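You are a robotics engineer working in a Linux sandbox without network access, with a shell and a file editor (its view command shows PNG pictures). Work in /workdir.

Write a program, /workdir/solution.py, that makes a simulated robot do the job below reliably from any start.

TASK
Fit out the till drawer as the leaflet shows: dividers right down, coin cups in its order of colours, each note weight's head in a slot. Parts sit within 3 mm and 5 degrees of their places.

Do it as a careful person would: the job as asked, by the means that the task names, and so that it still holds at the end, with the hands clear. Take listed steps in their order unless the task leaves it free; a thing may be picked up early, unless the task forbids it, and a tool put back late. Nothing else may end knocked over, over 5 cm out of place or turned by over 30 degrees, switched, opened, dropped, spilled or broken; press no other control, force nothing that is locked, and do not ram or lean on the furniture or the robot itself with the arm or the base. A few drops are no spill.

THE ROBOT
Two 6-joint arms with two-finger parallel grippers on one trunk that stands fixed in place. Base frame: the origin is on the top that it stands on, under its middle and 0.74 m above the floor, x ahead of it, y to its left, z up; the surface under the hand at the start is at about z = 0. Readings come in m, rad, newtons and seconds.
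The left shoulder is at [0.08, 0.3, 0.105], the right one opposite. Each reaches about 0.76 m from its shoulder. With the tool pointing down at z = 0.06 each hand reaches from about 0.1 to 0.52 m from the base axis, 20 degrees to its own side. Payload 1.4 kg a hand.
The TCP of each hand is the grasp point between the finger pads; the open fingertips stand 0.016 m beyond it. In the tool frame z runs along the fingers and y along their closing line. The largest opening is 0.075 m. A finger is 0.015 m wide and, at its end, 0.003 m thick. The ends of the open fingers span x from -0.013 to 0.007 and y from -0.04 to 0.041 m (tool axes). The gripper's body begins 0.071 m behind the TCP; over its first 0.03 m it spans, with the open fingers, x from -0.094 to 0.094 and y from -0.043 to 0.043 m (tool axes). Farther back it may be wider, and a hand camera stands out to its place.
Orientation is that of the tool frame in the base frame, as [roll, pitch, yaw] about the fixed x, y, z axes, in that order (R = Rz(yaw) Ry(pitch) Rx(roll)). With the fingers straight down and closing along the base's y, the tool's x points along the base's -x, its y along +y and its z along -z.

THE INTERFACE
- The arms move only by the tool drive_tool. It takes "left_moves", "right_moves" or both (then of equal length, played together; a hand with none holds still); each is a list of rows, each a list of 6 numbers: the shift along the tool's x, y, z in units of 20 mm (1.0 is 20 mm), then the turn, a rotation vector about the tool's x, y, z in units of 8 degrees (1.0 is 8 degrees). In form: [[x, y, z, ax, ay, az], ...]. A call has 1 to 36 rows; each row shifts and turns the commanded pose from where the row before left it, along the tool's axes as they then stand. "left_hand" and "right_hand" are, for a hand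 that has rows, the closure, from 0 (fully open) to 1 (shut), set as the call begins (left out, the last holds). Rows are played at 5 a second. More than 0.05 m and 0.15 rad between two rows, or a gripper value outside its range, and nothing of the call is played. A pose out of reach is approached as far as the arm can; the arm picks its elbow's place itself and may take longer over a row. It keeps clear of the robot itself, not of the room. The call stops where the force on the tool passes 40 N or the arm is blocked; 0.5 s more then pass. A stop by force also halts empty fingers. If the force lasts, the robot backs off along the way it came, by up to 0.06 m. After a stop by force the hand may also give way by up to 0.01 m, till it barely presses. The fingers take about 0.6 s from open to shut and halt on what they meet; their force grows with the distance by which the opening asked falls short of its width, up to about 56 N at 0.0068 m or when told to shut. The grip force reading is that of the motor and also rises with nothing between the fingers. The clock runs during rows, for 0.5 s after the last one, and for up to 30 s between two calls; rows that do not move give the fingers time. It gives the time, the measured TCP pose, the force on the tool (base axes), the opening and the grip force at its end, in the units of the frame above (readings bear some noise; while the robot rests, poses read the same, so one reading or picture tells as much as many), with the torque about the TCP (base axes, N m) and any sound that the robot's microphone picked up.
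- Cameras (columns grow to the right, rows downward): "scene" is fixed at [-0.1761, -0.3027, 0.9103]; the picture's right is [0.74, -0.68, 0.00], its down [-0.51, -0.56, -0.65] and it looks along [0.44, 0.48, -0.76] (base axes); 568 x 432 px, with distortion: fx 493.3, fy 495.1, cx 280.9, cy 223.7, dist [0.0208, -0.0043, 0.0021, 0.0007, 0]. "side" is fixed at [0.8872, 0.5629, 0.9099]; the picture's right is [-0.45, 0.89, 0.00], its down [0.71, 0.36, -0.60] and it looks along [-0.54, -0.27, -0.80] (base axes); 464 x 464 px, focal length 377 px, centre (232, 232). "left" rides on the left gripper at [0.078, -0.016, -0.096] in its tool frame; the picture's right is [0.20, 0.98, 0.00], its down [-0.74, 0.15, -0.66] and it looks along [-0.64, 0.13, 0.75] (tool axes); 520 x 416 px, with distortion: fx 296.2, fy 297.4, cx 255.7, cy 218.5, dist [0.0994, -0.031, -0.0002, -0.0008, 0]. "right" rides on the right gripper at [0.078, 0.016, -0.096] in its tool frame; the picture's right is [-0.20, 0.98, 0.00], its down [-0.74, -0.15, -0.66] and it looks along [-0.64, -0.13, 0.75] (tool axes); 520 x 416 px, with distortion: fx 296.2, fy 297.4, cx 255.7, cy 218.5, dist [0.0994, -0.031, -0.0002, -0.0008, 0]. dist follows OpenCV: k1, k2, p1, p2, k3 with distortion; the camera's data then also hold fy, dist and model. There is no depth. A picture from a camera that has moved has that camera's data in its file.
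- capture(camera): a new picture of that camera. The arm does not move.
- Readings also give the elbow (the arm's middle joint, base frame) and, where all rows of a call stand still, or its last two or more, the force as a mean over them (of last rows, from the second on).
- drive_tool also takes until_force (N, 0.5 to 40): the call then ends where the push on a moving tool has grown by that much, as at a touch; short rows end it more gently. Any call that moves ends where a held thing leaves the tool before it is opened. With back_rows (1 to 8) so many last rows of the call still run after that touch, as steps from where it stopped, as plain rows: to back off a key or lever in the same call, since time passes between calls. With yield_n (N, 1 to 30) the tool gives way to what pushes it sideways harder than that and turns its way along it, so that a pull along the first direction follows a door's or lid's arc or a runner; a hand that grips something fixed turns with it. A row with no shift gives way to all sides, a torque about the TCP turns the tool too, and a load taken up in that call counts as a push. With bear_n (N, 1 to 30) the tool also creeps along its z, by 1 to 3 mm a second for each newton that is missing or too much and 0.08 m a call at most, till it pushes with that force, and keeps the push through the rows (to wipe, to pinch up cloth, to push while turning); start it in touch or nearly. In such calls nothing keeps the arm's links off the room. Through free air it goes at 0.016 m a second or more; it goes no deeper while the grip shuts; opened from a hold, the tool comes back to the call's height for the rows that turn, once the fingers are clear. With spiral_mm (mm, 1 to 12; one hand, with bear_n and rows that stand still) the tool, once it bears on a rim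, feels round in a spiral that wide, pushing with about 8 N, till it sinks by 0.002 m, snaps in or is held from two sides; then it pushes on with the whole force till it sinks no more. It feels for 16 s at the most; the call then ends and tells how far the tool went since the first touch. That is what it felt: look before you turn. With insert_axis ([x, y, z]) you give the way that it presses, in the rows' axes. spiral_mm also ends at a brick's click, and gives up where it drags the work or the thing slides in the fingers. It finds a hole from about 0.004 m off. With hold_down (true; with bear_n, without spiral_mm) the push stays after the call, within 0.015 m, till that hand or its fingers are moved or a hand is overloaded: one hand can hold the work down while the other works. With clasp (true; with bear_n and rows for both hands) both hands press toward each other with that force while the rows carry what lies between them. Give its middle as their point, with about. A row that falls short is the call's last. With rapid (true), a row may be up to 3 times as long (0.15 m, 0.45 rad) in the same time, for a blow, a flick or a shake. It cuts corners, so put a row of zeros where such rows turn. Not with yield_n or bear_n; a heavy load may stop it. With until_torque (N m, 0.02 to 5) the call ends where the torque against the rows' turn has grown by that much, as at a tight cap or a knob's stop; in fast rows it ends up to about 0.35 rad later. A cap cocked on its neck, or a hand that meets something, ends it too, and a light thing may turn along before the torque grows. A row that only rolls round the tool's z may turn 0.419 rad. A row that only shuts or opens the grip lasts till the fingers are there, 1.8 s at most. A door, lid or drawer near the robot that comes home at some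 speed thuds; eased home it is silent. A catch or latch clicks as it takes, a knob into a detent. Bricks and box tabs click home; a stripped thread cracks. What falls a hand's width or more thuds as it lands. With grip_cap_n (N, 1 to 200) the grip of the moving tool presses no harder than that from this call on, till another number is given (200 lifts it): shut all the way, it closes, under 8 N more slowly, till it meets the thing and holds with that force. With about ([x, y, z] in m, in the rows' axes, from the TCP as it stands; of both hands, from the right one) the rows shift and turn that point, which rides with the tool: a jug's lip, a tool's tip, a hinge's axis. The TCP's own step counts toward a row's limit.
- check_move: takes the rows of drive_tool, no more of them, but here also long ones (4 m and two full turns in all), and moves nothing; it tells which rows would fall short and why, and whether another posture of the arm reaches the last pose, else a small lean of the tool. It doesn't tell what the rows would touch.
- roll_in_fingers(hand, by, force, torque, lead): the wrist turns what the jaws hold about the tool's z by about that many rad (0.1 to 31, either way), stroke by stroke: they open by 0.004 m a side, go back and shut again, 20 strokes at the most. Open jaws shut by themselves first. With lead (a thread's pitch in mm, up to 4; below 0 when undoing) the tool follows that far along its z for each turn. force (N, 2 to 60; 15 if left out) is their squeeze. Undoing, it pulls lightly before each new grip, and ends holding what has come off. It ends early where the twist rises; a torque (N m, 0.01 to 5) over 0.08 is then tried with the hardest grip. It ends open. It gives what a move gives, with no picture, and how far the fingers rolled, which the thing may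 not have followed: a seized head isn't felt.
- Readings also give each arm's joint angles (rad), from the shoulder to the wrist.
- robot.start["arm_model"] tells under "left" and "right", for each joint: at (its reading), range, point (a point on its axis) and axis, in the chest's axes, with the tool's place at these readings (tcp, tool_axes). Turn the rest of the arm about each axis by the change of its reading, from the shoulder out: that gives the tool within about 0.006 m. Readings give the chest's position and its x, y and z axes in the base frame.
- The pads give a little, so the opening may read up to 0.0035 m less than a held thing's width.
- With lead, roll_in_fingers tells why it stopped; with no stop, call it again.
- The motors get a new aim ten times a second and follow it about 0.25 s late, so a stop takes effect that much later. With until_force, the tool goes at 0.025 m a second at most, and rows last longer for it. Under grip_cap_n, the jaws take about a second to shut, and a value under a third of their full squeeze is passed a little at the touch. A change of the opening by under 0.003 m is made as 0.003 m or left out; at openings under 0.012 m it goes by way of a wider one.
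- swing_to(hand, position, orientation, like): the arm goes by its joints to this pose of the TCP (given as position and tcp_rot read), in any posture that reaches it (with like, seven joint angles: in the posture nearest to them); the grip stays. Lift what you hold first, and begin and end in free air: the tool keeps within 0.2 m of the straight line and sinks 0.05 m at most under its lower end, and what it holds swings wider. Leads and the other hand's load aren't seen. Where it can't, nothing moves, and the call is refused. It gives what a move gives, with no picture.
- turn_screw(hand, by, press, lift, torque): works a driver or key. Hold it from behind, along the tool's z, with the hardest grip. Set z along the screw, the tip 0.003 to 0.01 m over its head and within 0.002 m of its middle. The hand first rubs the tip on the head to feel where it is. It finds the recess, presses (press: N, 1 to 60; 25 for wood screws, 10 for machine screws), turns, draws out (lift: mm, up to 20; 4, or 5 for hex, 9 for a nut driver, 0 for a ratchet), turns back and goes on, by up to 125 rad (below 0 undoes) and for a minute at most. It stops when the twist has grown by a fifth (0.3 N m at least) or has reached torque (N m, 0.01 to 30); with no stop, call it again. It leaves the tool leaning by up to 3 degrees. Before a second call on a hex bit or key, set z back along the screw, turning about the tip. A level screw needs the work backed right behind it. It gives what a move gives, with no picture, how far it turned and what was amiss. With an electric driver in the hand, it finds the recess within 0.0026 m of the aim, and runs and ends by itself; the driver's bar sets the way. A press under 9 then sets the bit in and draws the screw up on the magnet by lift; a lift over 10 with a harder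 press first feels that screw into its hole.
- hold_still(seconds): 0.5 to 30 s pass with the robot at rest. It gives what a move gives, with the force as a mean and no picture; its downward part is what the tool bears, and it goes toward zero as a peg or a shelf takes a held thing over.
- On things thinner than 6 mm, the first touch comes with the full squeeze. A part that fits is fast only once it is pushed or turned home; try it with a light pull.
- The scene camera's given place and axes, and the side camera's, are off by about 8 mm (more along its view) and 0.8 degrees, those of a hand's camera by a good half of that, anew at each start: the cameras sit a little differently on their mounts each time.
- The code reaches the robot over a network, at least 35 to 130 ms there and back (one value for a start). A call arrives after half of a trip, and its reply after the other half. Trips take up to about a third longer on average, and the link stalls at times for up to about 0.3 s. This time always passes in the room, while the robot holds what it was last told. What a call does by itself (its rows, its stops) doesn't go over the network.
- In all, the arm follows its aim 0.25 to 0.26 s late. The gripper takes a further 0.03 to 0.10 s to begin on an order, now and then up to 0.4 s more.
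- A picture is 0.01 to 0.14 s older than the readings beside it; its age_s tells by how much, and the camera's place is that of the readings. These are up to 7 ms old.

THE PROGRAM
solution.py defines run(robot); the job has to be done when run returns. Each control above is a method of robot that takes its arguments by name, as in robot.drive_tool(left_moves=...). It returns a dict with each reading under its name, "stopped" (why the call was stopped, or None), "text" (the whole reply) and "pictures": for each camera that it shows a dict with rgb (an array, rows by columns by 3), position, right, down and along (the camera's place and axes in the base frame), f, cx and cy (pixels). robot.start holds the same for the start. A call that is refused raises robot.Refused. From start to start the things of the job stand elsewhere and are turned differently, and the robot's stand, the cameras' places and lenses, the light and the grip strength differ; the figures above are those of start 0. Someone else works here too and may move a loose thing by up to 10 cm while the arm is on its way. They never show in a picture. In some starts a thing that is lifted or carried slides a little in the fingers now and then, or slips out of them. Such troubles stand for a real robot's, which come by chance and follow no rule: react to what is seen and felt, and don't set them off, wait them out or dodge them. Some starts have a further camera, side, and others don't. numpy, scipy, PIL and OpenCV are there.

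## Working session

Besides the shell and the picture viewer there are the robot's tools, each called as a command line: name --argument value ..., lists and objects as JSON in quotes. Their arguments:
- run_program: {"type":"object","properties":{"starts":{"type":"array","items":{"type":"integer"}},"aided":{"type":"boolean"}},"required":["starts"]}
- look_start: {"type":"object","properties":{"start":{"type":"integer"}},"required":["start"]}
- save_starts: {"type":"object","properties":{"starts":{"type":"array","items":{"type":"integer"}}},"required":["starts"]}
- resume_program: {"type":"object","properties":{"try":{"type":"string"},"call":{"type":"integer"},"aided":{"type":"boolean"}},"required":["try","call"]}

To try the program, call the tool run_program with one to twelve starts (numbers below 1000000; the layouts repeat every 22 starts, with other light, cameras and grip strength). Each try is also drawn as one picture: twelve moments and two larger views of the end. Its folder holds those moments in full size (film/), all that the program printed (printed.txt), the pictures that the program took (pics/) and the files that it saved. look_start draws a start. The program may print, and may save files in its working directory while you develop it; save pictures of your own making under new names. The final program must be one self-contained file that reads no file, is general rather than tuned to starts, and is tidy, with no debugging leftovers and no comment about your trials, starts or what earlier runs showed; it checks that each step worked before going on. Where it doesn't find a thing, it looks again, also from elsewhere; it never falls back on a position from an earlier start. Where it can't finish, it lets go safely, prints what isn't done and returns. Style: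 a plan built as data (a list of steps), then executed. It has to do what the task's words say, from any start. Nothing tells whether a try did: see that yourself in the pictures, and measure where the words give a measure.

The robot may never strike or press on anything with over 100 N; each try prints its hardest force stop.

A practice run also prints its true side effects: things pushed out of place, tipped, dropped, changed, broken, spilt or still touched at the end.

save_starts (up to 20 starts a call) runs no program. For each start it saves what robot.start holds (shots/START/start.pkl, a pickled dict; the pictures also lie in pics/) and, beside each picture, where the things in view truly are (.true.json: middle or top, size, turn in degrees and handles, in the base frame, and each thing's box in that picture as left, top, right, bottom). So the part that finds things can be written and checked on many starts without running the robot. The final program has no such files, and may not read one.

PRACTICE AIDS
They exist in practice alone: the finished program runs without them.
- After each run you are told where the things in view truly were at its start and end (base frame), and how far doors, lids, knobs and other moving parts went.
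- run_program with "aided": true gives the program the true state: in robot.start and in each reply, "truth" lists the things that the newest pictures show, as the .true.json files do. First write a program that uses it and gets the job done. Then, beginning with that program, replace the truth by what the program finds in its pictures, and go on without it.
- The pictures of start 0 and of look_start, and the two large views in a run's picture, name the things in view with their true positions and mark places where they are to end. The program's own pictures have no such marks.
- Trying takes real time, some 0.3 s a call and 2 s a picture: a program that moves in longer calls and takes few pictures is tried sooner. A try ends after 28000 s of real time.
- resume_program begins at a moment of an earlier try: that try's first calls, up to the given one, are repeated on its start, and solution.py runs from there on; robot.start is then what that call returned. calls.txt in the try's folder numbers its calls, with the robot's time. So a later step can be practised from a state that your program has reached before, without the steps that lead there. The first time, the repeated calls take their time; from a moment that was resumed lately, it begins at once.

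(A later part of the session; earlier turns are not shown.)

```bash
cd /workdir && grep -v '>>' runs/021_start0/dbg.txt | cut -c1-150
```

```text
#38 locate drawer -> #40 [349.6 302.3 0.0][0.0 -0.1 -95.2]
#40 locate rack -> #42 [324.8 654.2 0.3][0.1 0.1 -81.2]
#42 PICK long divider left cost 2.7 final True spot [-22.0 0.0 33.0] lean -32 t=79
   at grip [-2.2 0.4 -2.9][0.2 -0.2 -0.2] l67 l67 opening 5.0
#56 [303.5 304.3 83.6][-1.1 1.9 85.5] d66 l68 d71 l62
#59 hov [-1.6 1.4 -3.0][-1.6 0.9 0.3] r-9 h1,2,-1,-0 F1 d66 l72 d69 l62
#62 hov [-0.0 -0.3 -1.4][-0.0 0.5 -0.1] r-10 h1,2,-1,-0 F2 d66 l74 d69 l61
#65 go4 [-0.9 -0.8 39.1][-0.9 -0.9 40.3] r-0 h1,2,-1,-0 F2 d66 l71 d69 l60
#68 go1 [1.5 -0.6 1.5][1.5 -1.1 2.7] r-0 h0,3,-1,-0 F1 d68 l75 d62 l59
#71 go1 [2.0 0.7 2.2][2.0 -1.2 2.1] r0 h0,3,-1,-0 F-1 d68 l75 d63 l60
#74 go1 [0.6 0.2 2.9][0.6 -1.2 2.0] r-0 h0,3,-1,-0 F-2 d68 l77 d63 l58
#79 LEFT [5.0 -6.5 -1.8][1.7 -0.3 0.6] d68 l83 d71 l69
#79 PICK long divider left cost 1.3 final True spot [22.0 0.0 33.0] lean -8 t=155
   at grip [-0.4 -1.1 0.4][0.3 -0.2 -0.2] l54 l54 opening 5.4
#93 [302.7 304.8 83.0][5.1 -4.8 84.6] d72 l75 d74 l72
#96 hov [3.4 0.8 -0.0][3.4 -1.2 -0.1] r-10 h3,-1,7,0 F1 d72 l80 d71 l72
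#99 hov [-1.9 1.5 -0.7][-1.9 0.4 0.5] r-10 h3,-1,7,0 F1 d74 l81 d71 l72
#102 hov [0.2 0.8 0.4][0.2 -0.4 1.1] r-10 h3,-1,7,0 F1 d74 l82 d71 l70
#105 go4 [-0.1 5.3 51.6][-0.1 4.6 49.5] r-0 h3,-1,7,0 F10 d74 l80 d71 l73
#108 up [-1.0 6.7 63.1][-1.0 6.1 62.3] r0 h3,-1,7,0 F-3 d74 l80 d72 l72
#111 hov [-0.9 -1.0 -0.8][-0.9 -1.8 1.0] r9 h3,-1,7,0 F1 d73 l80 d73 l61
#114 hov [-0.1 -1.4 -1.6][-0.1 -2.9 -0.3] r10 h3,-1,7,0 F1 d73 l76 d73 l63
#117 hov [0.1 0.5 -1.2][0.1 0.3 -1.0] r10 h3,-1,7,0 F1 d73 l81 d72 l62
#120 go4 [-0.5 -0.5 40.7][-0.4 -1.9 48.1] r-0 h3,-1,6,0 F3 d74 l80 d70 l68
#123 up [-1.7 1.3 60.6][-1.6 2.3 69.4] r-0 h3,-1,6,0 F-3 d73 l78 d74 l70
#126 hov [0.8 3.0 0.5][0.8 2.3 2.0] r-10 h3,-2,6,0 F2 d74 l82 d71 l68
#129 hov [-1.7 1.0 -2.0][-1.6 -0.3 1.4] r-10 h3,-2,6,0 F1 d74 l81 d70 l68
#132 hov [-0.5 0.8 -0.6][-0.5 -0.2 0.2] r-10 h3,-2,6,0 F1 d74 l81 d71 l68
#135 go4 [-8.7 5.1 34.7][-8.3 5.6 50.2] r1 h3,-2,5,0 F3 d76 l82 d70 l71
#138 up [-8.7 6.7 62.4][-8.5 7.7 75.5] r1 h3,-2,5,0 F-3 d74 l80 d74 l71
#141 hov [-1.4 -2.6 -0.1][-1.4 -2.7 -0.2] r9 h3,-2,5,0 F2 d74 l80 d72 l62
#144 hov [-0.1 0.2 0.7][-0.1 -1.8 1.3] r10 h4,-2,5,0 F2 d73 l81 d72 l61
#147 go4 [-0.6 -0.8 46.3][-0.6 -1.8 48.3] r-1 h3,-2,5,0 F3 d74 l81 d69 l68
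#150 up [-1.8 1.5 61.4][-1.8 1.8 64.5] r-1 h3,-2,5,0 F-4 d74 l79 d73 l69
#153 hov [0.1 2.7 -0.3][0.1 0.7 0.9] r-10 h3,-2,4,0 F1 d74 l81 d70 l71
#156 hov [-0.9 0.9 -1.1][-0.9 0.1 0.1] r-10 h3,-2,4,0 F2 d74 l82 d70 l70
#159 go4 [-9.1 5.2 33.2][-8.7 7.4 50.3] r1 h3,-2,4,0 F2 d75 l81 d70 l74
#162 up [-10.1 7.0 60.8][-9.7 9.7 78.2] r1 h3,-2,4,0 F-1 d75 l82 d74 l69
#165 hov [-1.6 -1.1 -1.3][-1.6 -2.7 1.9] r9 h4,-2,4,0 F1 d74 l79 d72 l62
#168 hov [-0.7 0.0 -1.3][-0.7 -1.8 -0.3] r10 h4,-2,4,0 F1 d74 l81 d72 l66
#171 go4 [-0.8 -0.7 43.3][-0.7 -2.7 48.3] r-0 h4,-2,3,0 F3 d74 l80 d69 l69
#174 up [-2.2 2.4 60.5][-2.1 1.2 66.8] r0 h4,-2,3,0 F-5 d75 l79 d73 l69
```

```bash
cd /workdir && ls && wc -l src/* dev/*.py
```

```text
build.sh
dev
pics
runs
shots
solution.py
src
start0
   107 src/a_geometry.py
   164 src/b_parts.py
   134 src/c_kinematics.py
   155 src/d_estimate.py
   143 src/e_arm.py
   207 src/f_room.py
   266 src/g_vision.py
   159 src/h_eyes.py
   101 src/i_grips.py
   132 src/j_scout.py
   198 src/k_hands.py
   101 src/l_job.py
    19 dev/ba.py
    15 dev/cal1.py
    22 dev/cal2.py
    29 dev/cal3.py
    42 dev/cal4.py
    26 dev/col.py
    33 dev/det.py
    12 dev/detr.py
    14 dev/detv.py
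    52 dev/dims.py
     5 dev/ed.py
    27 dev/exp1.py
    33 dev/exp2.py
    17 dev/exp3.py
    29 dev/exp4.py
    37 dev/exp5.py
    33 dev/exp6.py
    25 dev/exp7.py
    30 dev/exp8.py
    23 dev/exp9.py
    27 dev/explib.py
    19 dev/fake.py
     9 dev/fit1.py
    14 dev/fit2.py
    18 dev/fit3.py
    20 dev/id1.py
    16 dev/id2.py
    54 dev/inst.py
    42 dev/kin.py
    11 dev/lay.py
    15 dev/lays.py
    11 dev/lint.py
    11 dev/lm.py
    40 dev/models0.py
    12 dev/mont.py
    26 dev/plant.py
    14 dev/plot.py
    38 dev/rec.py
    19 dev/rp.py
    12 dev/sheet.py
    98 dev/sim.py
  1959 dev/sol.py
    10 dev/t.py
    47 dev/tools.py
    29 dev/track.py
   125 dev/vis0.py
  5086 total
```

```bash
cd /workdir && cat src/a_geometry.py src/b_parts.py src/c_kinematics.py
```

```text
"""Fit out the till drawer: dividers, coin cups and note weights, as the leaflet shows.

The arms are soft and their readings are off by degrees, so all fine work is guided by the
hand cameras.  Edge models of the parts are fitted to every picture, and one Kalman filter
keeps the poses of the parts, the errors of the arms and the places of the cameras.
Lengths are in metres and angles in radians; poses are 4 x 4 matrices.
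"""
import copy
import itertools
from collections import namedtuple

import cv2
import numpy as np
from scipy.sparse.csgraph import shortest_path
from scipy.spatial.transform import Rotation

MM = 1e-3
DEG = np.pi / 180
HANDS = ("left", "right")


class Trouble(Exception):
    """A step did not work."""


# ---------------------------------------------------------------- poses

def pose(position=(0, 0, 0), turn=(0, 0, 0)):
    """The pose with this position and this rotation vector."""
    matrix = np.eye(4)
    matrix[:3, :3] = cv2.Rodrigues(np.array(turn, float))[0]
    matrix[:3, 3] = position
    return matrix


def flat_pose(x, y, yaw=0.0, z=0.0):
    return pose((x, y, z), (0, 0, yaw))


def pose_of(rotation, position):
    matrix = np.eye(4)
    matrix[:3, :3] = Rotation.from_matrix(rotation).as_matrix()
    matrix[:3, 3] = position
    return matrix


def inverse(matrix):
    out = np.zeros_like(matrix)
    back = np.swapaxes(matrix[..., :3, :3], -1, -2)
    out[..., :3, :3] = back
    out[..., :3, 3] = -(back @ matrix[..., :3, 3:])[..., 0]
    out[..., 3, 3] = 1
    return out


def carry(matrix, points):
    """The points, given in the pose's own frame, in the frame outside it."""
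    return np.asarray(points) @ matrix[:3, :3].T + matrix[:3, 3]


def from_twist(twist):
    return pose(twist[:3], twist[3:])


def to_twist(matrix):
    return np.r_[matrix[:3, 3], Rotation.from_matrix(matrix[:3, :3]).as_rotvec()]


def adjoint(matrix):
    """Takes a small shift and turn from the pose's own frame to the frame outside it."""
    out = np.zeros((6, 6))
    out[:3, :3] = out[3:, 3:] = matrix[:3, :3]
    out[:3, 3:] = np.cross(matrix[:3, 3], matrix[:3, :3].T).T
    return out


def turns(axis, angles):
    """Rotation matrices about one coordinate axis, for an array of angles."""
    angles = np.asarray(angles, float)
    out = np.zeros(angles.shape + (3, 3))
    i, j = (axis + 1) % 3, (axis + 2) % 3
    out[..., axis, axis] = 1
    out[..., i, i] = out[..., j, j] = np.cos(angles)
    out[..., j, i] = np.sin(angles)
    out[..., i, j] = -np.sin(angles)
    return out


def yaw_of(matrix):
    return np.arctan2(matrix[1, 0], matrix[0, 0])


def wrap(angle):
    return (angle + np.pi) % (2 * np.pi) - np.pi


def unit(vector):
    return vector / (np.linalg.norm(vector, axis=-1, keepdims=True) + 1e-12)


def lifted(matrix, height):
    out = np.array(matrix)
    out[..., 2, 3] += height
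    return out


HALF_TURN = flat_pose(0, 0, np.pi)


# ---------------------------------------------------------------- the things of the job

Edges = namedtuple("Edges", "points ways faces length")


class Shape:
    """A body made of boxes and upright posts, given in millimetres, with samples of its edges.

    A box is (x0, x1, y0, y1, z0, z1) and a post (x, y, radius, z0, z1).  Each edge sample has
    a point, the edge's direction, and the ways that lead from it over its two faces.  The solid
    is a coarser set of boxes to keep clear of; the patches are boxes for each of its paints.
    """

    def __init__(self, boxes, posts=(), solid=None, patches=None, spacing=2.0):
        self.boxes = np.array(boxes, float).reshape(-1, 3, 2) * MM
        self.posts = np.array(posts, float).reshape(-1, 5) * MM
        around = [[(x - r, x + r), (y - r, y + r), (z0, z1)] for x, y, r, z0, z1 in self.posts]
        self.solid = np.array(list(self.boxes) + around) if solid is None else np.reshape(solid, (-1, 3, 2)) * MM
        self.patches = [np.reshape(patch, (-1, 3, 2)) * MM for patch in patches or [boxes]]
        self.bounds = np.stack([self.solid[..., 0].min(0), self.solid[..., 1].max(0)], -1)
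        self.corners = np.array(list(itertools.product(*self.bounds)))
        self.middle = self.bounds.mean(1)
        self.radius = np.linalg.norm(self.corners[0] - self.middle)
        self.sharp = self.sample_edges(spacing * MM)

    def holds(self, points):
        spans = points[:, None, :, None] - self.boxes
        return ((spans[..., 0] > 0) & (spans[..., 1] < 0)).all(2).any(1)

    def sample_edges(self, spacing):
        """Samples the edges that stand out, leaving out the seams between boxes."""
        rows = []
        for box, axis, i, j in itertools.product(self.boxes, range(3), (0, 1), (0, 1)):
            way, first, second = np.eye(3)[[axis, (axis + 1) % 3, (axis + 2) % 3]]
            size = box[axis, 1] - box[axis, 0]
            count = max(1, round(size / spacing))
            points = (np.outer(box[axis, 0] + (np.arange(count) + 0.5) * size / count, way)
                      + first * box[:, i] + second * box[:, j])
            filled = sum(self.holds(points + 0.2 * MM * (a * first + b * second)).astype(int)
                         for a in (-1, 1) for b in (-1, 1))
            rows += [np.r_[point, way, first * (1 - 2 * i), second * (1 - 2 * j), size / count]
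                     for point in points[filled == 1]]
        rows = np.array(rows)
        return Edges(rows[:, :3], rows[:, 3:6], rows[:, 6:12].reshape(-1, 2, 3), rows[:, 12])

    def edges(self, eye):
        """The sharp edges, and the outlines of the posts as they are seen from this point."""
        parts = [self.sharp]
        for x, y, radius, low, high in self.posts:
            toward = np.arctan2(eye[1] - y, eye[0] - x)
            count = 10
            share = (np.arange(count) + 0.5) / count
            up = np.tile([0.0, 0.0, 1.0], (count, 1))
            for side in (-1, 1):
                out = turns(2, np.full(count, toward + side * np.pi / 2))[..., 0]
                points = [x, y, 0] + radius * out + up * (low + share * (high - low))[:, None]
                parts.append(Edges(points, up, np.stack([-out, -out], 1), np.full(count, (high - low) / count)))
            rim = turns(2, toward + np.pi * (0.6 + 0.8 * share))
            parts.append(Edges([x, y, high] + (radius - 0.4 * MM) * rim[..., 0], rim[..., 1],
                               np.stack([-rim[..., 0]] * 2, 1), np.full(count, 0.8 * np.pi * radius / count)))
        return Edges(*map(np.concatenate, zip(*parts)))

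    def hides(self, eye, points):
        """Whether the body stands between the eye and each point."""
        rays = points - eye
        reach = np.linalg.norm(rays, axis=1)
        rays = rays / reach[:, None] + 1e-12
        reach = reach - 0.6 * MM
        cuts = (self.boxes - eye[:, None])[None] / rays[:, None, :, None]
        enter = np.minimum(cuts[..., 0], cuts[..., 1]).max(2)
        leave = np.maximum(cuts[..., 0], cuts[..., 1]).min(2)
        hidden = ((leave > enter + 1e-5) & (enter < reach[:, None]) & (leave > 0)).any(1)
        for x, y, radius, low, high in self.posts:
            offset = eye[:2] - (x, y)
            flat, near = (rays[:, :2] ** 2).sum(1), rays[:, :2] @ offset
            square = near ** 2 - flat * (offset @ offset - (radius - 0.5 * MM) ** 2)
            half = np.sqrt(np.maximum(square, 0))
            ends = np.sort((np.array([low, high]) - eye[2]) / rays[:, 2:], 1)
            enter, leave = np.maximum((-near - half) / flat, ends[:, 0]), np.minimum((half - near) / flat, ends[:, 1])
            hidden |= (leave > enter) & (enter < reach) & (leave > 0)
        return hidden

    def distance(self, points):
        """From each point to the body; below zero inside it."""
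        solid = self.solid
        beyond = np.abs(points[..., None, :] - solid.mean(2)) - (solid[..., 1] - solid[..., 0]) / 2
        return (np.linalg.norm(np.maximum(beyond, 0), axis=-1) + np.minimum(beyond.max(-1), 0)).min(-1)


def between(half, gaps):
    """The stretches from -half to half that the gaps, each a (middle, width), leave."""
    ends = [-half] + [middle + side * width / 2 for middle, width in sorted(gaps) for side in (-1, 1)] + [half]
    return list(zip(ends[::2], ends[1::2]))


CROSSINGS = (-84, 0, 84)             # the short dividers' places along the drawer, in mm
BAYS = (-126, -42, 42, 126)          # the middles of the compartments between them
LONG_AT = -43                        # the long divider's place across the drawer
RACK_SLOTS = (-75, -25, 25, 75)
FLOOR, RIM = 8 * MM, 60 * MM         # the drawer's floor and the top of its walls
DIVIDER_HEIGHT = 46 * MM


def drawer_shape():
    """The origin is under the middle of the inside; y runs from the green front to the back."""
    grooves = [(x, 7) for x in CROSSINGS]
    boxes = [(-185, 185, -140, -124, 0, 66), (-177, 177, -124, 134, 0, 8), (-177, 177, -124, -118, 8, 60),
             (-177, 177, 127.5, 134, 8, 60), (-177, -171, -118, 112, 8, 60), (171, 177, -118, 112, 8, 60)]
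    boxes += [(*x, -118, -112, 8, 60) for x in between(171, grooves)]
    boxes += [(*x, *y, 8, 60) for x in ((-171, -165), (165, 171)) for y in between(112, [(LONG_AT, 7)])]
    boxes += [(*x, 112, 118, 8, 60) for x in between(177, grooves + [(x, 7.4) for x in BAYS])]
    boxes += [(*x, 118, 127.5, 8, 60) for x in between(177, [(x, 15.4) for x in BAYS])]
    solid = boxes[:2] + [(-177, 177, -124, -112, 0, 60), (-177, 177, 112, 134, 0, 60), (-177, -165, -124, 134, 0, 60),
                         (165, 177, -124, 134, 0, 60), (-12, 12, -162, -140, 0, 46)]
    return Shape(boxes, solid=solid, patches=[boxes[:1], boxes[1:]], spacing=3)


def divider_shape(half, notches, low, high):
    """Along x, standing on z = 0; the notches are cut between the heights low and high."""
    whole = (high, 46) if low == 0 else (0, low)
    boxes = [(-half, half, -3, 3, *whole)] + [(*x, -3, 3, low, high) for x in between(half, notches)]
    return Shape(boxes, solid=[(-half, half, -3, 3, 0, 46)])


DRAWER = drawer_shape()
RACK = Shape([(-95, 95, -80, 80, 0, 6)] + [(*x, -80, 80, 6, 18) for x in between(95, [(x, 8) for x in RACK_SLOTS])],
             solid=[(-95, 95, -80, 80, 0, 18)], spacing=3)
LONG = divider_shape(169, [(x, 8) for x in CROSSINGS], 22.5, 46)
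SHORT = divider_shape(116, [(LONG_AT, 7)], 0, 23.4)
CUP = Shape([(-38, 38, -32, 32, 0, 3), (-38, 38, -32, -29.4, 3, 38), (-38, 38, 29.4, 32, 3, 38),
             (-38, -35.4, -29.4, 29.4, 3, 38), (35.4, 38, -29.4, 29.4, 3, 38), (-2, 2, -29.4, 29.4, 3, 38)])
WEIGHT = Shape([(-8, 8, -55, 39, 0, 3), (-2, 2, 33, 39, 3, 17), (-2, 2, 39, 49, 0, 17), (-6, 6, 49, 54.7, 0, 17)],
               posts=[(0, -0.8, 3.5, 3, 22), (0, -0.8, 6, 22, 42)], spacing=1.5)
LEAFLET = Shape([(-210, 210, 0, 1, 0, 298), (64, 188, -0.5, 0, 26, 114)],          # the sheet and its plan view
                solid=[(-212, 212, -4, 4, -12, 302), (-212, 212, 0, 175, -12, 200)], spacing=4,
                patches=[[(x0, x1, -1, -0.6, z0, z1) for x0, x1, z0, z1 in areas] for areas in (
                    [(10, 200, 272, 292), (-200, 200, 141, 151), (-200, -100, 6, 20), (-190, 200, 225, 238)],
                    [(66, 186, 56, 112), (-55, 20, 70, 95), (-175, -122, 178, 200)])])
LEAFLET_LEAN = pose((0, 0, 10 * MM), (-30 * DEG, 0, 0))
PLAN_CUPS = [(x * MM, 0, 40 * MM) for x in (81.7, 111.7, 141.7, 171.7)]            # where the plan shows the cups

# Colours against the table's: a line through (log red/green, log blue/green), its width, and the log brightness.
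Paint = namedtuple("Paint", "line width levels")
PAINTS = {
    "table": Paint([(-0.02, 0.03), (0.02, -0.03)], 0.04, (-1.2, 0.6)),
    "wood": Paint([(0.17, -0.28), (0.42, -0.57)], 0.065, (-1.0, 1.2)),
    "green": Paint([(-0.14, -0.22), (0.0, -0.24)], 0.07, (-1.6, 0.4)),
    "walnut": Paint([(0.24, -0.26), (0.43, -0.55)], 0.07, (-2.0, -0.1)),
    "birch": Paint([(0.16, -0.28), (0.24, -0.36)], 0.05, (-0.6, 0.9)),
    "brass": Paint([(0.06, -0.12), (0.12, -0.42), (0.27, -0.65), (0.38, -1.0)], 0.09, (-1.4, 1.5)),
    "red": Paint([(0.5, -0.12), (1.6, -0.45)], 0.14, (-2.6, 0.5)),
    "yellow": Paint([(0.25, -0.6), (0.33, -1.1), (0.45, -1.9)], 0.1, (-2.0, 0.5)),
    "blue": Paint([(-0.14, 0.24), (-0.6, 0.55)], 0.07, (-2.2, 0.1)),
    "white": Paint([(0.08, -0.1), (0.15, -0.2)], 0.045, (-1.0, 1.2)),
}
CUP_COLOURS = ("red", "yellow", "blue", "white")

# The places in the drawer.
LONG_SEAT = flat_pose(0, LONG_AT * MM, 0, FLOOR)
SHORT_SEATS = [flat_pose(x * MM, 0, np.pi / 2, FLOOR) for x in CROSSINGS]
CUP_SEATS = [flat_pose(x * MM, -79 * MM, 0, FLOOR) for x in BAYS]
WEIGHT_SEATS = [flat_pose(x * MM, 70.9 * MM, 0, FLOOR) for x in BAYS]

# ---------------------------------------------------------------- the arms' kinematics

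JOINTS = [0, 1, 3, 4, 5, 6]          # the third of the seven readings is no joint
LINK_MASSES = (1.5, 1.0, 0.5, 0.4, 0.9)
Frames = namedtuple("Frames", "tool points axes link")


class Chain:
    """One arm: base yaw, three pitch joints, wrist yaw and roll.  Works on arrays of postures."""

    def __init__(self, start, hand):
        model = start["arm_model"][hand]
        at = np.array(model["at"])[JOINTS]
        points = np.array(model["point"])[JOINTS] + start["chest position"]
        axes = unit(np.array(model["axis"])[JOINTS])
        self.limits = np.array(model["range"])[JOINTS]
        self.sense = np.sign(axes[0, 2])
        self.base = np.array([points[0, 0], points[0, 1], points[1, 2]])
        self.reach_out = np.linalg.norm(points[1] - self.base)
        upper, fore = points[2] - points[1], points[3] - points[2]
        self.upper, self.fore = np.linalg.norm(upper), np.linalg.norm(fore)
        self.bend = at[2] - np.arccos(unit(upper) @ unit(fore))
        along = unit(np.cross(axes[4], axes[3])) * self.sense
        self.wrist = (points[4] - points[3]) @ along
        tcp = np.array(model["tcp"]) + start["chest position"]
        self.tip = np.array(model["tool_axes"]) @ (tcp - points[3] - self.wrist * along)
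        self.tip[1] = 0
        self.upright = np.eye(3)

    def mounted(self, mount):
        """The same arm with its base at this pose."""
        chain = copy.copy(self)
        chain.base, chain.upright = mount[:3, 3], mount[:3, :3]
        return chain

    def frames(self, q):
        """The tool's pose, a point and the axis of each joint, and the axes of the wrist link."""
        q = np.asarray(q, float)
        heading = self.upright @ turns(2, self.sense * q[..., 0])
        out, across, up = heading[..., 0], heading[..., 1], heading[..., 2]

        def leaning(angle):
            return np.sin(angle)[..., None] * out + np.cos(angle)[..., None] * up

        shoulder = self.base + self.reach_out * out
        elbow = shoulder + self.upper * leaning(q[..., 1])
        wrist = elbow + self.fore * leaning(q[..., 1] + q[..., 2] - self.bend)
        link = heading @ turns(1, q[..., 1:4].sum(-1))
        centre = wrist + self.wrist * link[..., 2]
        hand = link @ turns(0, self.sense * (q[..., 4] - np.pi / 2)) @ turns(2, self.sense * q[..., 5])
        tool = np.zeros(q.shape[:-1] + (4, 4))
        tool[..., :3, :3], tool[..., :3, 3], tool[..., 3, 3] = hand, centre + hand @ self.tip, 1
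        points = np.stack([self.base + 0 * out, shoulder, elbow, wrist, centre, centre], -2)
        axes = np.stack([self.sense * up, across, across, across,
                         self.sense * link[..., 0], self.sense * hand[..., 2]], -2)
        return Frames(tool, points, axes, link)

    def tool(self, q):
        return self.frames(q).tool

    def solve(self, tool):
        """The postures for these tool poses; NaN where the arm is too short."""
        centre = (tool[..., :3, 3] - tool[..., :3, :3] @ self.tip - self.base) @ self.upright
        yaw = np.arctan2(centre[..., 1], centre[..., 0])
        local = turns(2, -yaw) @ self.upright.T @ tool[..., :3, :3]
        pitch = np.arctan2(local[..., 0, 2], local[..., 2, 2]) % (2 * np.pi)
        out = np.hypot(centre[..., 0], centre[..., 1]) - self.reach_out - self.wrist * np.sin(pitch)
        up = centre[..., 2] - self.wrist * np.cos(pitch)
        cosine = (out ** 2 + up ** 2 - self.upper ** 2 - self.fore ** 2) / (2 * self.upper * self.fore)
        knee = np.where(np.abs(cosine) < 1, np.arccos(np.clip(cosine, -1, 1)), np.nan)
        shoulder = np.arctan2(out, up) - np.arctan2(self.fore * np.sin(knee), self.upper + self.fore * cosine)
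        elbow = knee + self.bend
        return np.stack([self.sense * yaw, shoulder, elbow, pitch - shoulder - elbow,
                         np.pi / 2 - self.sense * np.arcsin(np.clip(local[..., 1, 2], -1, 1)),
                         self.sense * np.arctan2(local[..., 1, 0], local[..., 1, 1])], -1)

    def jacobian(self, q):
        """The tool's shift and turn, in its own axes, for a small turn of each joint."""
        frames = self.frames(q)
        back = frames.tool[:3, :3].T
        return np.vstack([back @ np.cross(frames.axes, frames.tool[:3, 3] - frames.points).T,
                          back @ frames.axes.T])

    def load(self, q):
        """The torque of the arm's own weight on each joint."""
        frames = self.frames(q)
        joints = frames.points
        palm = frames.tool[..., :3, 3] + frames.tool[..., :3, :3] @ np.array([-0.03, 0, -0.1])
        middles = [(joints[..., i, :] + joints[..., i + 1, :]) / 2 for i in (1, 2, 3)]
        torque = np.zeros(np.shape(q))
        for last, (mass, middle) in enumerate(zip(LINK_MASSES, middles + [joints[..., 4, :], palm]), 2):
            moments = np.cross(middle[..., None, :] - joints[..., :last, :], [0, 0, -9.81 * mass])
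            torque[..., :last] += (moments * frames.axes[..., :last, :]).sum(-1)
        return torque

    def margin(self, q):
        """How far the postures are from the joints' ends, a straight elbow, and the camera meeting the shoulder."""
        frames = self.frames(q)
        camera = frames.tool[..., :3, :] @ np.array([0.082, 0, -0.104, 1])
        rooms = [np.minimum(q - self.limits[:, 0], self.limits[:, 1] - q).min(-1), (q[..., 2] - self.bend - 0.25) / 2,
                 8 * (np.linalg.norm(camera - frames.points[..., 1, :], axis=-1) - 0.073)]
        return np.nan_to_num(np.min(rooms, 0), nan=-1.0)

    def balls(self, q, opening):
        """The middles of the balls that enclose the fingers, the hand and the arm."""
        frames = self.frames(q)
        joints, tool = frames.points, frames.tool
        local = HAND_BALLS[:, :3] * [1, -self.sense, 1] + np.outer(HAND_BALLS[:, 4], [0, -self.sense * opening / 2, 0])
        hand = local @ np.swapaxes(tool[..., :3, :3], -1, -2) + tool[..., None, :3, 3]
        base, shoulder, elbow, wrist, centre = (joints[..., i, :] for i in range(5))
        forearm = (frames.link @ turns(1, -np.asarray(q)[..., 3]))[..., 2] * self.fore * np.cos(self.bend)
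        motor = centre - 0.085 * frames.link[..., 0]
        ends = np.stack([base * [1, 1, 0], shoulder, elbow, wrist - forearm, wrist, centre, motor], -2)
        link, share = ARM_BALLS[:, 0].astype(int), ARM_BALLS[:, 1:2]
        return np.concatenate([hand, ends[..., link, :] * (1 - share) + ends[..., link + 1, :] * share], -2)


def hand_balls():
    """Rows of x, y, z and radius in the left tool's frame, and the side to which the ball opens."""
    finger = [(13, 3, (-3, 3)), (7, 4, (-8, -2, 4)), (0, 5.5, (-13, -5, 3)), (-10, 8, (-20, -9, 1)),
              (-22, 11, (-28, -14, -1)), (-38, 15, (-44, -24, -4)), (-56, 18, (-78, -54, -30, -6)),
              (-72, 21, (-76, -44, -12))]
    rows = [(x, side * 0.85 * radius, z, radius, side) for z, radius, xs in finger for x in xs for side in (-1, 1)]
    rows += [(-44, 0, z, 38, 0) for z in (-95, -130, -165)]
    rows += [(0, 0, -120, 18, 0), (25, -5, -125, 18, 0), (50, -10, -122, 18, 0), (82, -17, -104, 30, 0)]
    return np.array(rows, float) * [MM, MM, MM, MM, 1]


HAND_BALLS = hand_balls()
ARM_BALLS = np.array([(link, share, radius) for link, radius, shares in (
    (5, 0.038, [0.5, 1]), (4, 0.042, [0.5, 1]), (3, 0.042, np.linspace(0.2, 1, 5)), (2, 0.05, [0.7]),
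    (1, 0.045, np.linspace(1, 0, 6)), (0, 0.05, [0.45])) for share in shares])
BALL_RADII = np.r_[HAND_BALLS[:, 3], ARM_BALLS[:, 2]]
```

```bash
cd /workdir && cat src/d_estimate.py src/e_arm.py
```

```text
# ---------------------------------------------------------------- what is believed, and how firmly

class Estimate:
    """A Kalman filter over the small errors of all that is known only roughly."""

    SIZE = 180

    def __init__(self):
        self.spread = np.zeros((self.SIZE, self.SIZE))
        self.members, self.used = [], 0

    def enrol(self, member, count):
        self.members.append(member)
        self.used += count
        return slice(self.used - count, self.used)

    def fade(self, slots, keep, sigmas):
        """Keeps that share of these errors and adds fresh ones."""
        self.spread[slots] *= np.reshape(keep, (-1, 1))
        self.spread[:, slots] *= keep
        self.spread[slots, slots] += np.diag(np.square(sigmas))

    def save(self):
        return self.spread.copy(), [dict(vars(member)) for member in self.members]

    def restore(self, saved):
        self.spread = saved[0].copy()
        for member, state in zip(self.members, saved[1]):
            vars(member).update(state)

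    def absorb(self, jacobian, information, pull):
        """Takes in a measurement, given as the curvature and the slope of its log-likelihood."""
        cross = self.spread @ jacobian.T
        gain = cross @ np.linalg.inv(np.eye(len(pull)) + information @ jacobian @ cross)
        self.spread -= gain @ information @ cross.T
        self.spread = (self.spread + self.spread.T) / 2
        for member in self.members:
            member.correct((gain @ pull)[member.slots])


def sigmas_of(shift_mm, turn_deg):
    return np.r_[np.ones(3) * shift_mm * MM, np.ones(3) * turn_deg * DEG]


class Frame:
    """A pose that is known roughly, in the base frame or in a parent that carries it."""

    def __init__(self, estimate):
        self.estimate, self.slots = estimate, estimate.enrol(self, 6)
        self.parent = self.local = None

    @property
    def pose(self):
        return self.local if self.parent is None else self.parent.pose @ self.local

    def put(self, local, sigmas, parent=None):
        self.parent, self.local = parent, local
        self.estimate.fade(self.slots, 0, sigmas)

    def loosen(self, sigmas, about=np.eye(4)):
        """Allows for an unknown move, whose sigmas hold in the axes of a pose given in this frame."""
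        root = adjoint(about) * sigmas
        self.estimate.spread[self.slots, self.slots] += root @ root.T

    def attach(self, parent):
        """Stays where it is, but from now on moves with this parent."""
        change = np.eye(Estimate.SIZE)
        change[self.slots] = self.jacobian(parent)
        self.estimate.spread = change @ self.estimate.spread @ change.T
        self.parent, self.local = parent, self.seen_from(parent)

    def shift(self, by):
        """Moves by an exactly known pose, given in its own frame."""
        change = np.eye(Estimate.SIZE)
        change[self.slots, self.slots] = adjoint(inverse(by))
        self.estimate.spread = change @ self.estimate.spread @ change.T
        self.local = self.local @ by

    def expect(self, local, sigmas, about=np.eye(4)):
        """Takes in that the pose in the parent is about this one."""
        root = adjoint(about) * sigmas
        information = np.linalg.inv(root @ root.T)
        self.estimate.absorb(self.jacobian(self.parent), information,
                             information @ to_twist(inverse(self.local) @ local))

    def seen_from(self, other):
        return self.pose if other is None else inverse(other.pose) @ self.pose

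    def jacobian(self, other=None):
        """How the pose, as seen from the other frame, shifts and turns with the filter's errors."""
        if other is not None:
            return self.jacobian() - adjoint(inverse(self.seen_from(other))) @ other.jacobian()
        out = np.zeros((6, Estimate.SIZE))
        out[:, self.slots] = np.eye(6)
        return out if self.parent is None else out + adjoint(inverse(self.local)) @ self.parent.jacobian()

    def spread(self, other=None):
        jacobian = self.jacobian(other)
        return jacobian @ self.estimate.spread @ jacobian.T

    def correct(self, step):
        if self.local is not None:
            self.local = self.local @ from_twist(step)


class Tool:
    """The true pose of a hand.

    The arm's base stands a little off its place, and each joint is off its reading by an offset,
    a sag and some slack.  Only in the start posture are the fingertips about where they are read.
    """

    OFFSETS = np.array([14, 16, 22, 38, 28, 42]) * 1e-3
    SAG = np.array([0, 0.5, 4.5, 6.5, 5, 4]) * 1e-3       # rad for each N m
    SLACK = np.array([4, 2, 2.5, 3, 3.5, 3.5]) * 1e-3

    def __init__(self, estimate, nominal, read):
        self.mount = Frame(estimate)
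        self.mount.put(pose(nominal.base, (0, -0.009, 0)), sigmas_of([15, 10, 8], [0.35, 0.35, 0.01]))
        self.estimate, self.chain, self.slots = estimate, nominal, estimate.enrol(self, 18)
        self.slack = slice(self.slots.stop - 6, self.slots.stop)
        self.errors = np.array([np.zeros(6), self.SAG, np.zeros(6)])
        estimate.fade(self.slots, 0, np.r_[self.OFFSETS, 0, 0.0015, 0.003, 0.004, 0.004, 0.004, self.SLACK])
        self.read, self.load, self.posture, self.pose = read, None, None, None
        self.moved_to(read)
        information = np.eye(3) / (3 * MM) ** 2
        estimate.absorb(self.jacobian()[:3], information, information @ (inverse(self.pose) @ nominal.tool(read))[:3, 3])

    def error_at(self, q):
        return self.errors[0] + self.errors[1] * self.chain.load(q) + self.errors[2]

    def moved_to(self, read):
        way = np.abs(read - self.read)
        keep = np.exp(-np.linalg.norm(way) / 0.5) * (1 - 0.15 * np.minimum(way / 0.01, 1))
        self.estimate.fade(self.slack, keep, self.SLACK * np.sqrt(1.002 - keep ** 2))
        self.errors = self.errors * [np.ones(6), np.ones(6), keep]
        self.read, self.load = read, self.chain.load(read)
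        self.correct(np.zeros(18))

    def strain(self, share=1.5):
        """Touching something bends the arm in ways that its motors do not read."""
        self.estimate.fade(self.slack, 1, share * self.SLACK)

    def jacobian(self):
        out = adjoint(inverse(self.pose) @ self.mount.pose) @ self.mount.jacobian()
        out[:, self.slots] = self.chain.jacobian(self.posture) @ np.hstack([np.eye(6), np.diag(self.load), np.eye(6)])
        return out

    def correct(self, step):
        self.errors = self.errors + step.reshape(3, 6)
        self.chain = self.chain.mounted(self.mount.pose)
        self.posture = self.read + self.errors[0] + self.errors[1] * self.load + self.errors[2]
        self.pose = self.chain.tool(self.posture)


# ---------------------------------------------------------------- driving an arm

FULL_OPENING = 0.075
FRICTION = np.array([7, 17, 17, 12, 12, 12]) * 1e-3      # about how far each joint trails its command
RUN_UP = 0.022                                           # a turn that takes up any joint's play
SLOW, EASY, BRISK = 2 * MM, 4 * MM, 8 * MM               # how far the tool goes in a row


def camera_pose(picture):
    return pose_of(np.array([picture["right"], picture["down"], picture["along"]]).T, picture["position"])


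class Arm:
    """Takes true postures, allows for the arm's errors and friction, and sends them as rows."""

    def __init__(self, robot, estimate, hand):
        self.robot, self.hand = robot, hand
        self.nominal = Chain(robot.start, hand)
        self.tool = Tool(estimate, self.nominal, self.posture_in(robot.start))
        self.camera = Frame(estimate)
        self.camera.put(inverse(self.nominal.tool(self.tool.read)) @ camera_pose(robot.start["pictures"][hand]),
                        sigmas_of([4, 4, 5], 0.4), self.tool)
        self.command, self.lead = None, np.zeros(6)
        self.trail = np.array([-FRICTION, FRICTION])
        self.opening = robot.start[hand + "_opening"]
        self.held = None

    @property
    def chain(self):
        return self.tool.chain

    def posture_in(self, reply):
        """The joint readings, worked out from the pose readings, which are finer."""
        rotation = Rotation.from_euler("xyz", reply[self.hand + "_tcp_rot"]).as_matrix()
        read = self.nominal.solve(pose_of(rotation, reply[self.hand + "_position"]))
        return np.array(reply[self.hand + "_joint angles"])[JOINTS] if np.isnan(read).any() else read

    def take_readings(self, reply):
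        self.tool.moved_to(self.posture_in(reply))
        self.opening = reply[self.hand + "_opening"]
        part = self.held
        if part is not None and self.opening < part.grip.width / 2 - MM:
            part.attach(None)
            self.held = self.command = part.grip = None
            part.doubted = True
            raise Trouble(f"the {part.name} slipped out of the {self.hand} hand")

    def margin(self, q):
        return self.nominal.margin(q - self.tool.error_at(np.nan_to_num(q)))

    def take_command(self):
        """Makes the commanded pose a known one again: the pose where the hand stands."""
        here = self.nominal.tool(self.tool.read)
        try:
            self.take_readings(self.robot.swing_to(
                hand=self.hand, position=here[:3, 3].tolist(), like=np.insert(self.tool.read, 2, 0).tolist(),
                orientation=Rotation.from_matrix(here[:3, :3]).as_euler("xyz").tolist()))
        except self.robot.Refused:
            pass
        self.command, self.lead = here, np.zeros(6)

    def send(self, commands, opening=None, **options):
        """Plays one row for each commanded posture.  Tells whether all of them were played."""
        if self.command is None:
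            self.take_command()
        if opening is not None:
            options[self.hand + "_hand"] = float(np.clip(1 - opening / FULL_OPENING, 0, 1))
        rows = []
        for target in self.nominal.tool(commands):
            twist = to_twist(inverse(self.command) @ target)
            count = int(max(np.linalg.norm(twist[:3]) / 0.048, np.linalg.norm(twist[3:]) / 0.14)) + 1
            for share in np.arange(count, 0, -1):
                step = to_twist(inverse(self.command) @ target) / share
                rows.append((step / sigmas_of(20, 8)).tolist())
                self.command = self.command @ from_twist(step)
        for first in range(0, len(rows), 36):
            reply = self.robot.drive_tool(**{self.hand + "_moves": rows[first:first + 36]}, **options)
            self.take_readings(reply)
            if reply["stopped"] or "out of reach" in reply["text"]:
                self.command = None
                return False
        return True

    def follow(self, path, opening=None, **options):
        """Goes through these true postures, one a row, commanding ahead of each joint's friction."""
        reads = np.array(path) - self.tool.error_at(np.array(path))
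        commands = []
        for read, step in zip(reads, np.diff(reads, axis=0, prepend=[self.tool.read])):
            self.lead = np.clip(self.lead + step / 0.0015, -1, 1)
            commands.append(read + (self.trail[0] * (1 - self.lead) + self.trail[1] * (1 + self.lead)) / 2)
        commands = np.clip(commands, self.chain.limits[:, 0] + 0.005, self.chain.limits[:, 1] - 0.005)
        return self.send(np.vstack([commands, commands[-1]]), opening, **options)

    def paced(self, corners, pace):
        """Postures along the straight joint moves between the corners, easing in and out."""
        dense = np.vstack([np.linspace(a, b, 20) for a, b in zip(corners, corners[1:])])
        steps = np.maximum(np.linalg.norm(np.diff(self.chain.tool(dense)[:, :3, 3], axis=0), axis=1),
                           0.25 * np.linalg.norm(np.diff(dense, axis=0), axis=1))
        along = np.r_[0, np.cumsum(steps + 1e-9)]
        count = int(along[-1] / pace) + 3
        speeds = np.minimum(np.minimum(np.arange(1, count + 1), np.arange(count, 0, -1)), 3)
        return np.column_stack([np.interp(np.cumsum(speeds) / speeds.sum() * along[-1], along, q) for q in dense.T])

    def glide(self, poses, pace, opening=None, **options):
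        """Moves the tool on straight lines through these poses."""
        path, start = [self.tool.posture], self.tool.pose
        for end in poses:
            twist = to_twist(inverse(start) @ end)
            count = int((np.linalg.norm(twist[:3]) + 0.1 * np.linalg.norm(twist[3:])) / 0.015) + 1
            path += list(self.chain.solve(np.array([start @ from_twist(twist * (i + 1) / count) for i in range(count)])))
            start = end
        if np.isnan(path).any():
            raise Trouble(f"the {self.hand} hand cannot reach")
        return self.follow(self.paced(path, pace), opening, **options)

    def settle(self, target):
        """Comes down to a pose with a run-up of every joint, and learns from the miss how far they trail."""
        above, goal = self.chain.solve(np.array([lifted(target, 18 * MM), target]))
        if np.isnan(above + goal).any():
            raise Trouble(f"the {self.hand} hand cannot reach")
        rising = goal - above > -0.003
        start = goal - np.where(rising, 1, -1) * np.maximum(np.abs(goal - above), RUN_UP)
        if self.follow(np.vstack([self.paced([self.tool.posture, start], BRISK), self.paced([start, goal], EASY)])):
            self.trail[rising.astype(int), range(6)] += 0.8 * np.clip(goal - self.tool.posture, -0.012, 0.012)

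    def rise(self, height):
        """Goes straight up by this much, or as far as the arm can."""
        steps = np.array([lifted(self.tool.pose, share * height) for share in np.linspace(0.1, 1, 10)])
        steps = steps[np.cumprod(self.margin(self.chain.solve(steps)) > -0.02).astype(bool)]
        return len(steps) > 0 and self.glide(steps[-1:], BRISK)

    def relax(self):
        """Commands the pose where the hand stands, so that it does not spring aside on letting go."""
        self.lead = np.zeros(6)
        self.send([self.tool.read + self.trail.mean(0)] * 2)

    def set_fingers(self, opening, **options):
        """Opens or shuts the fingers while the arm stands still."""
        if self.command is None:
            self.take_command()
        return self.send([self.nominal.solve(self.command)] * 5, opening, **options)
```

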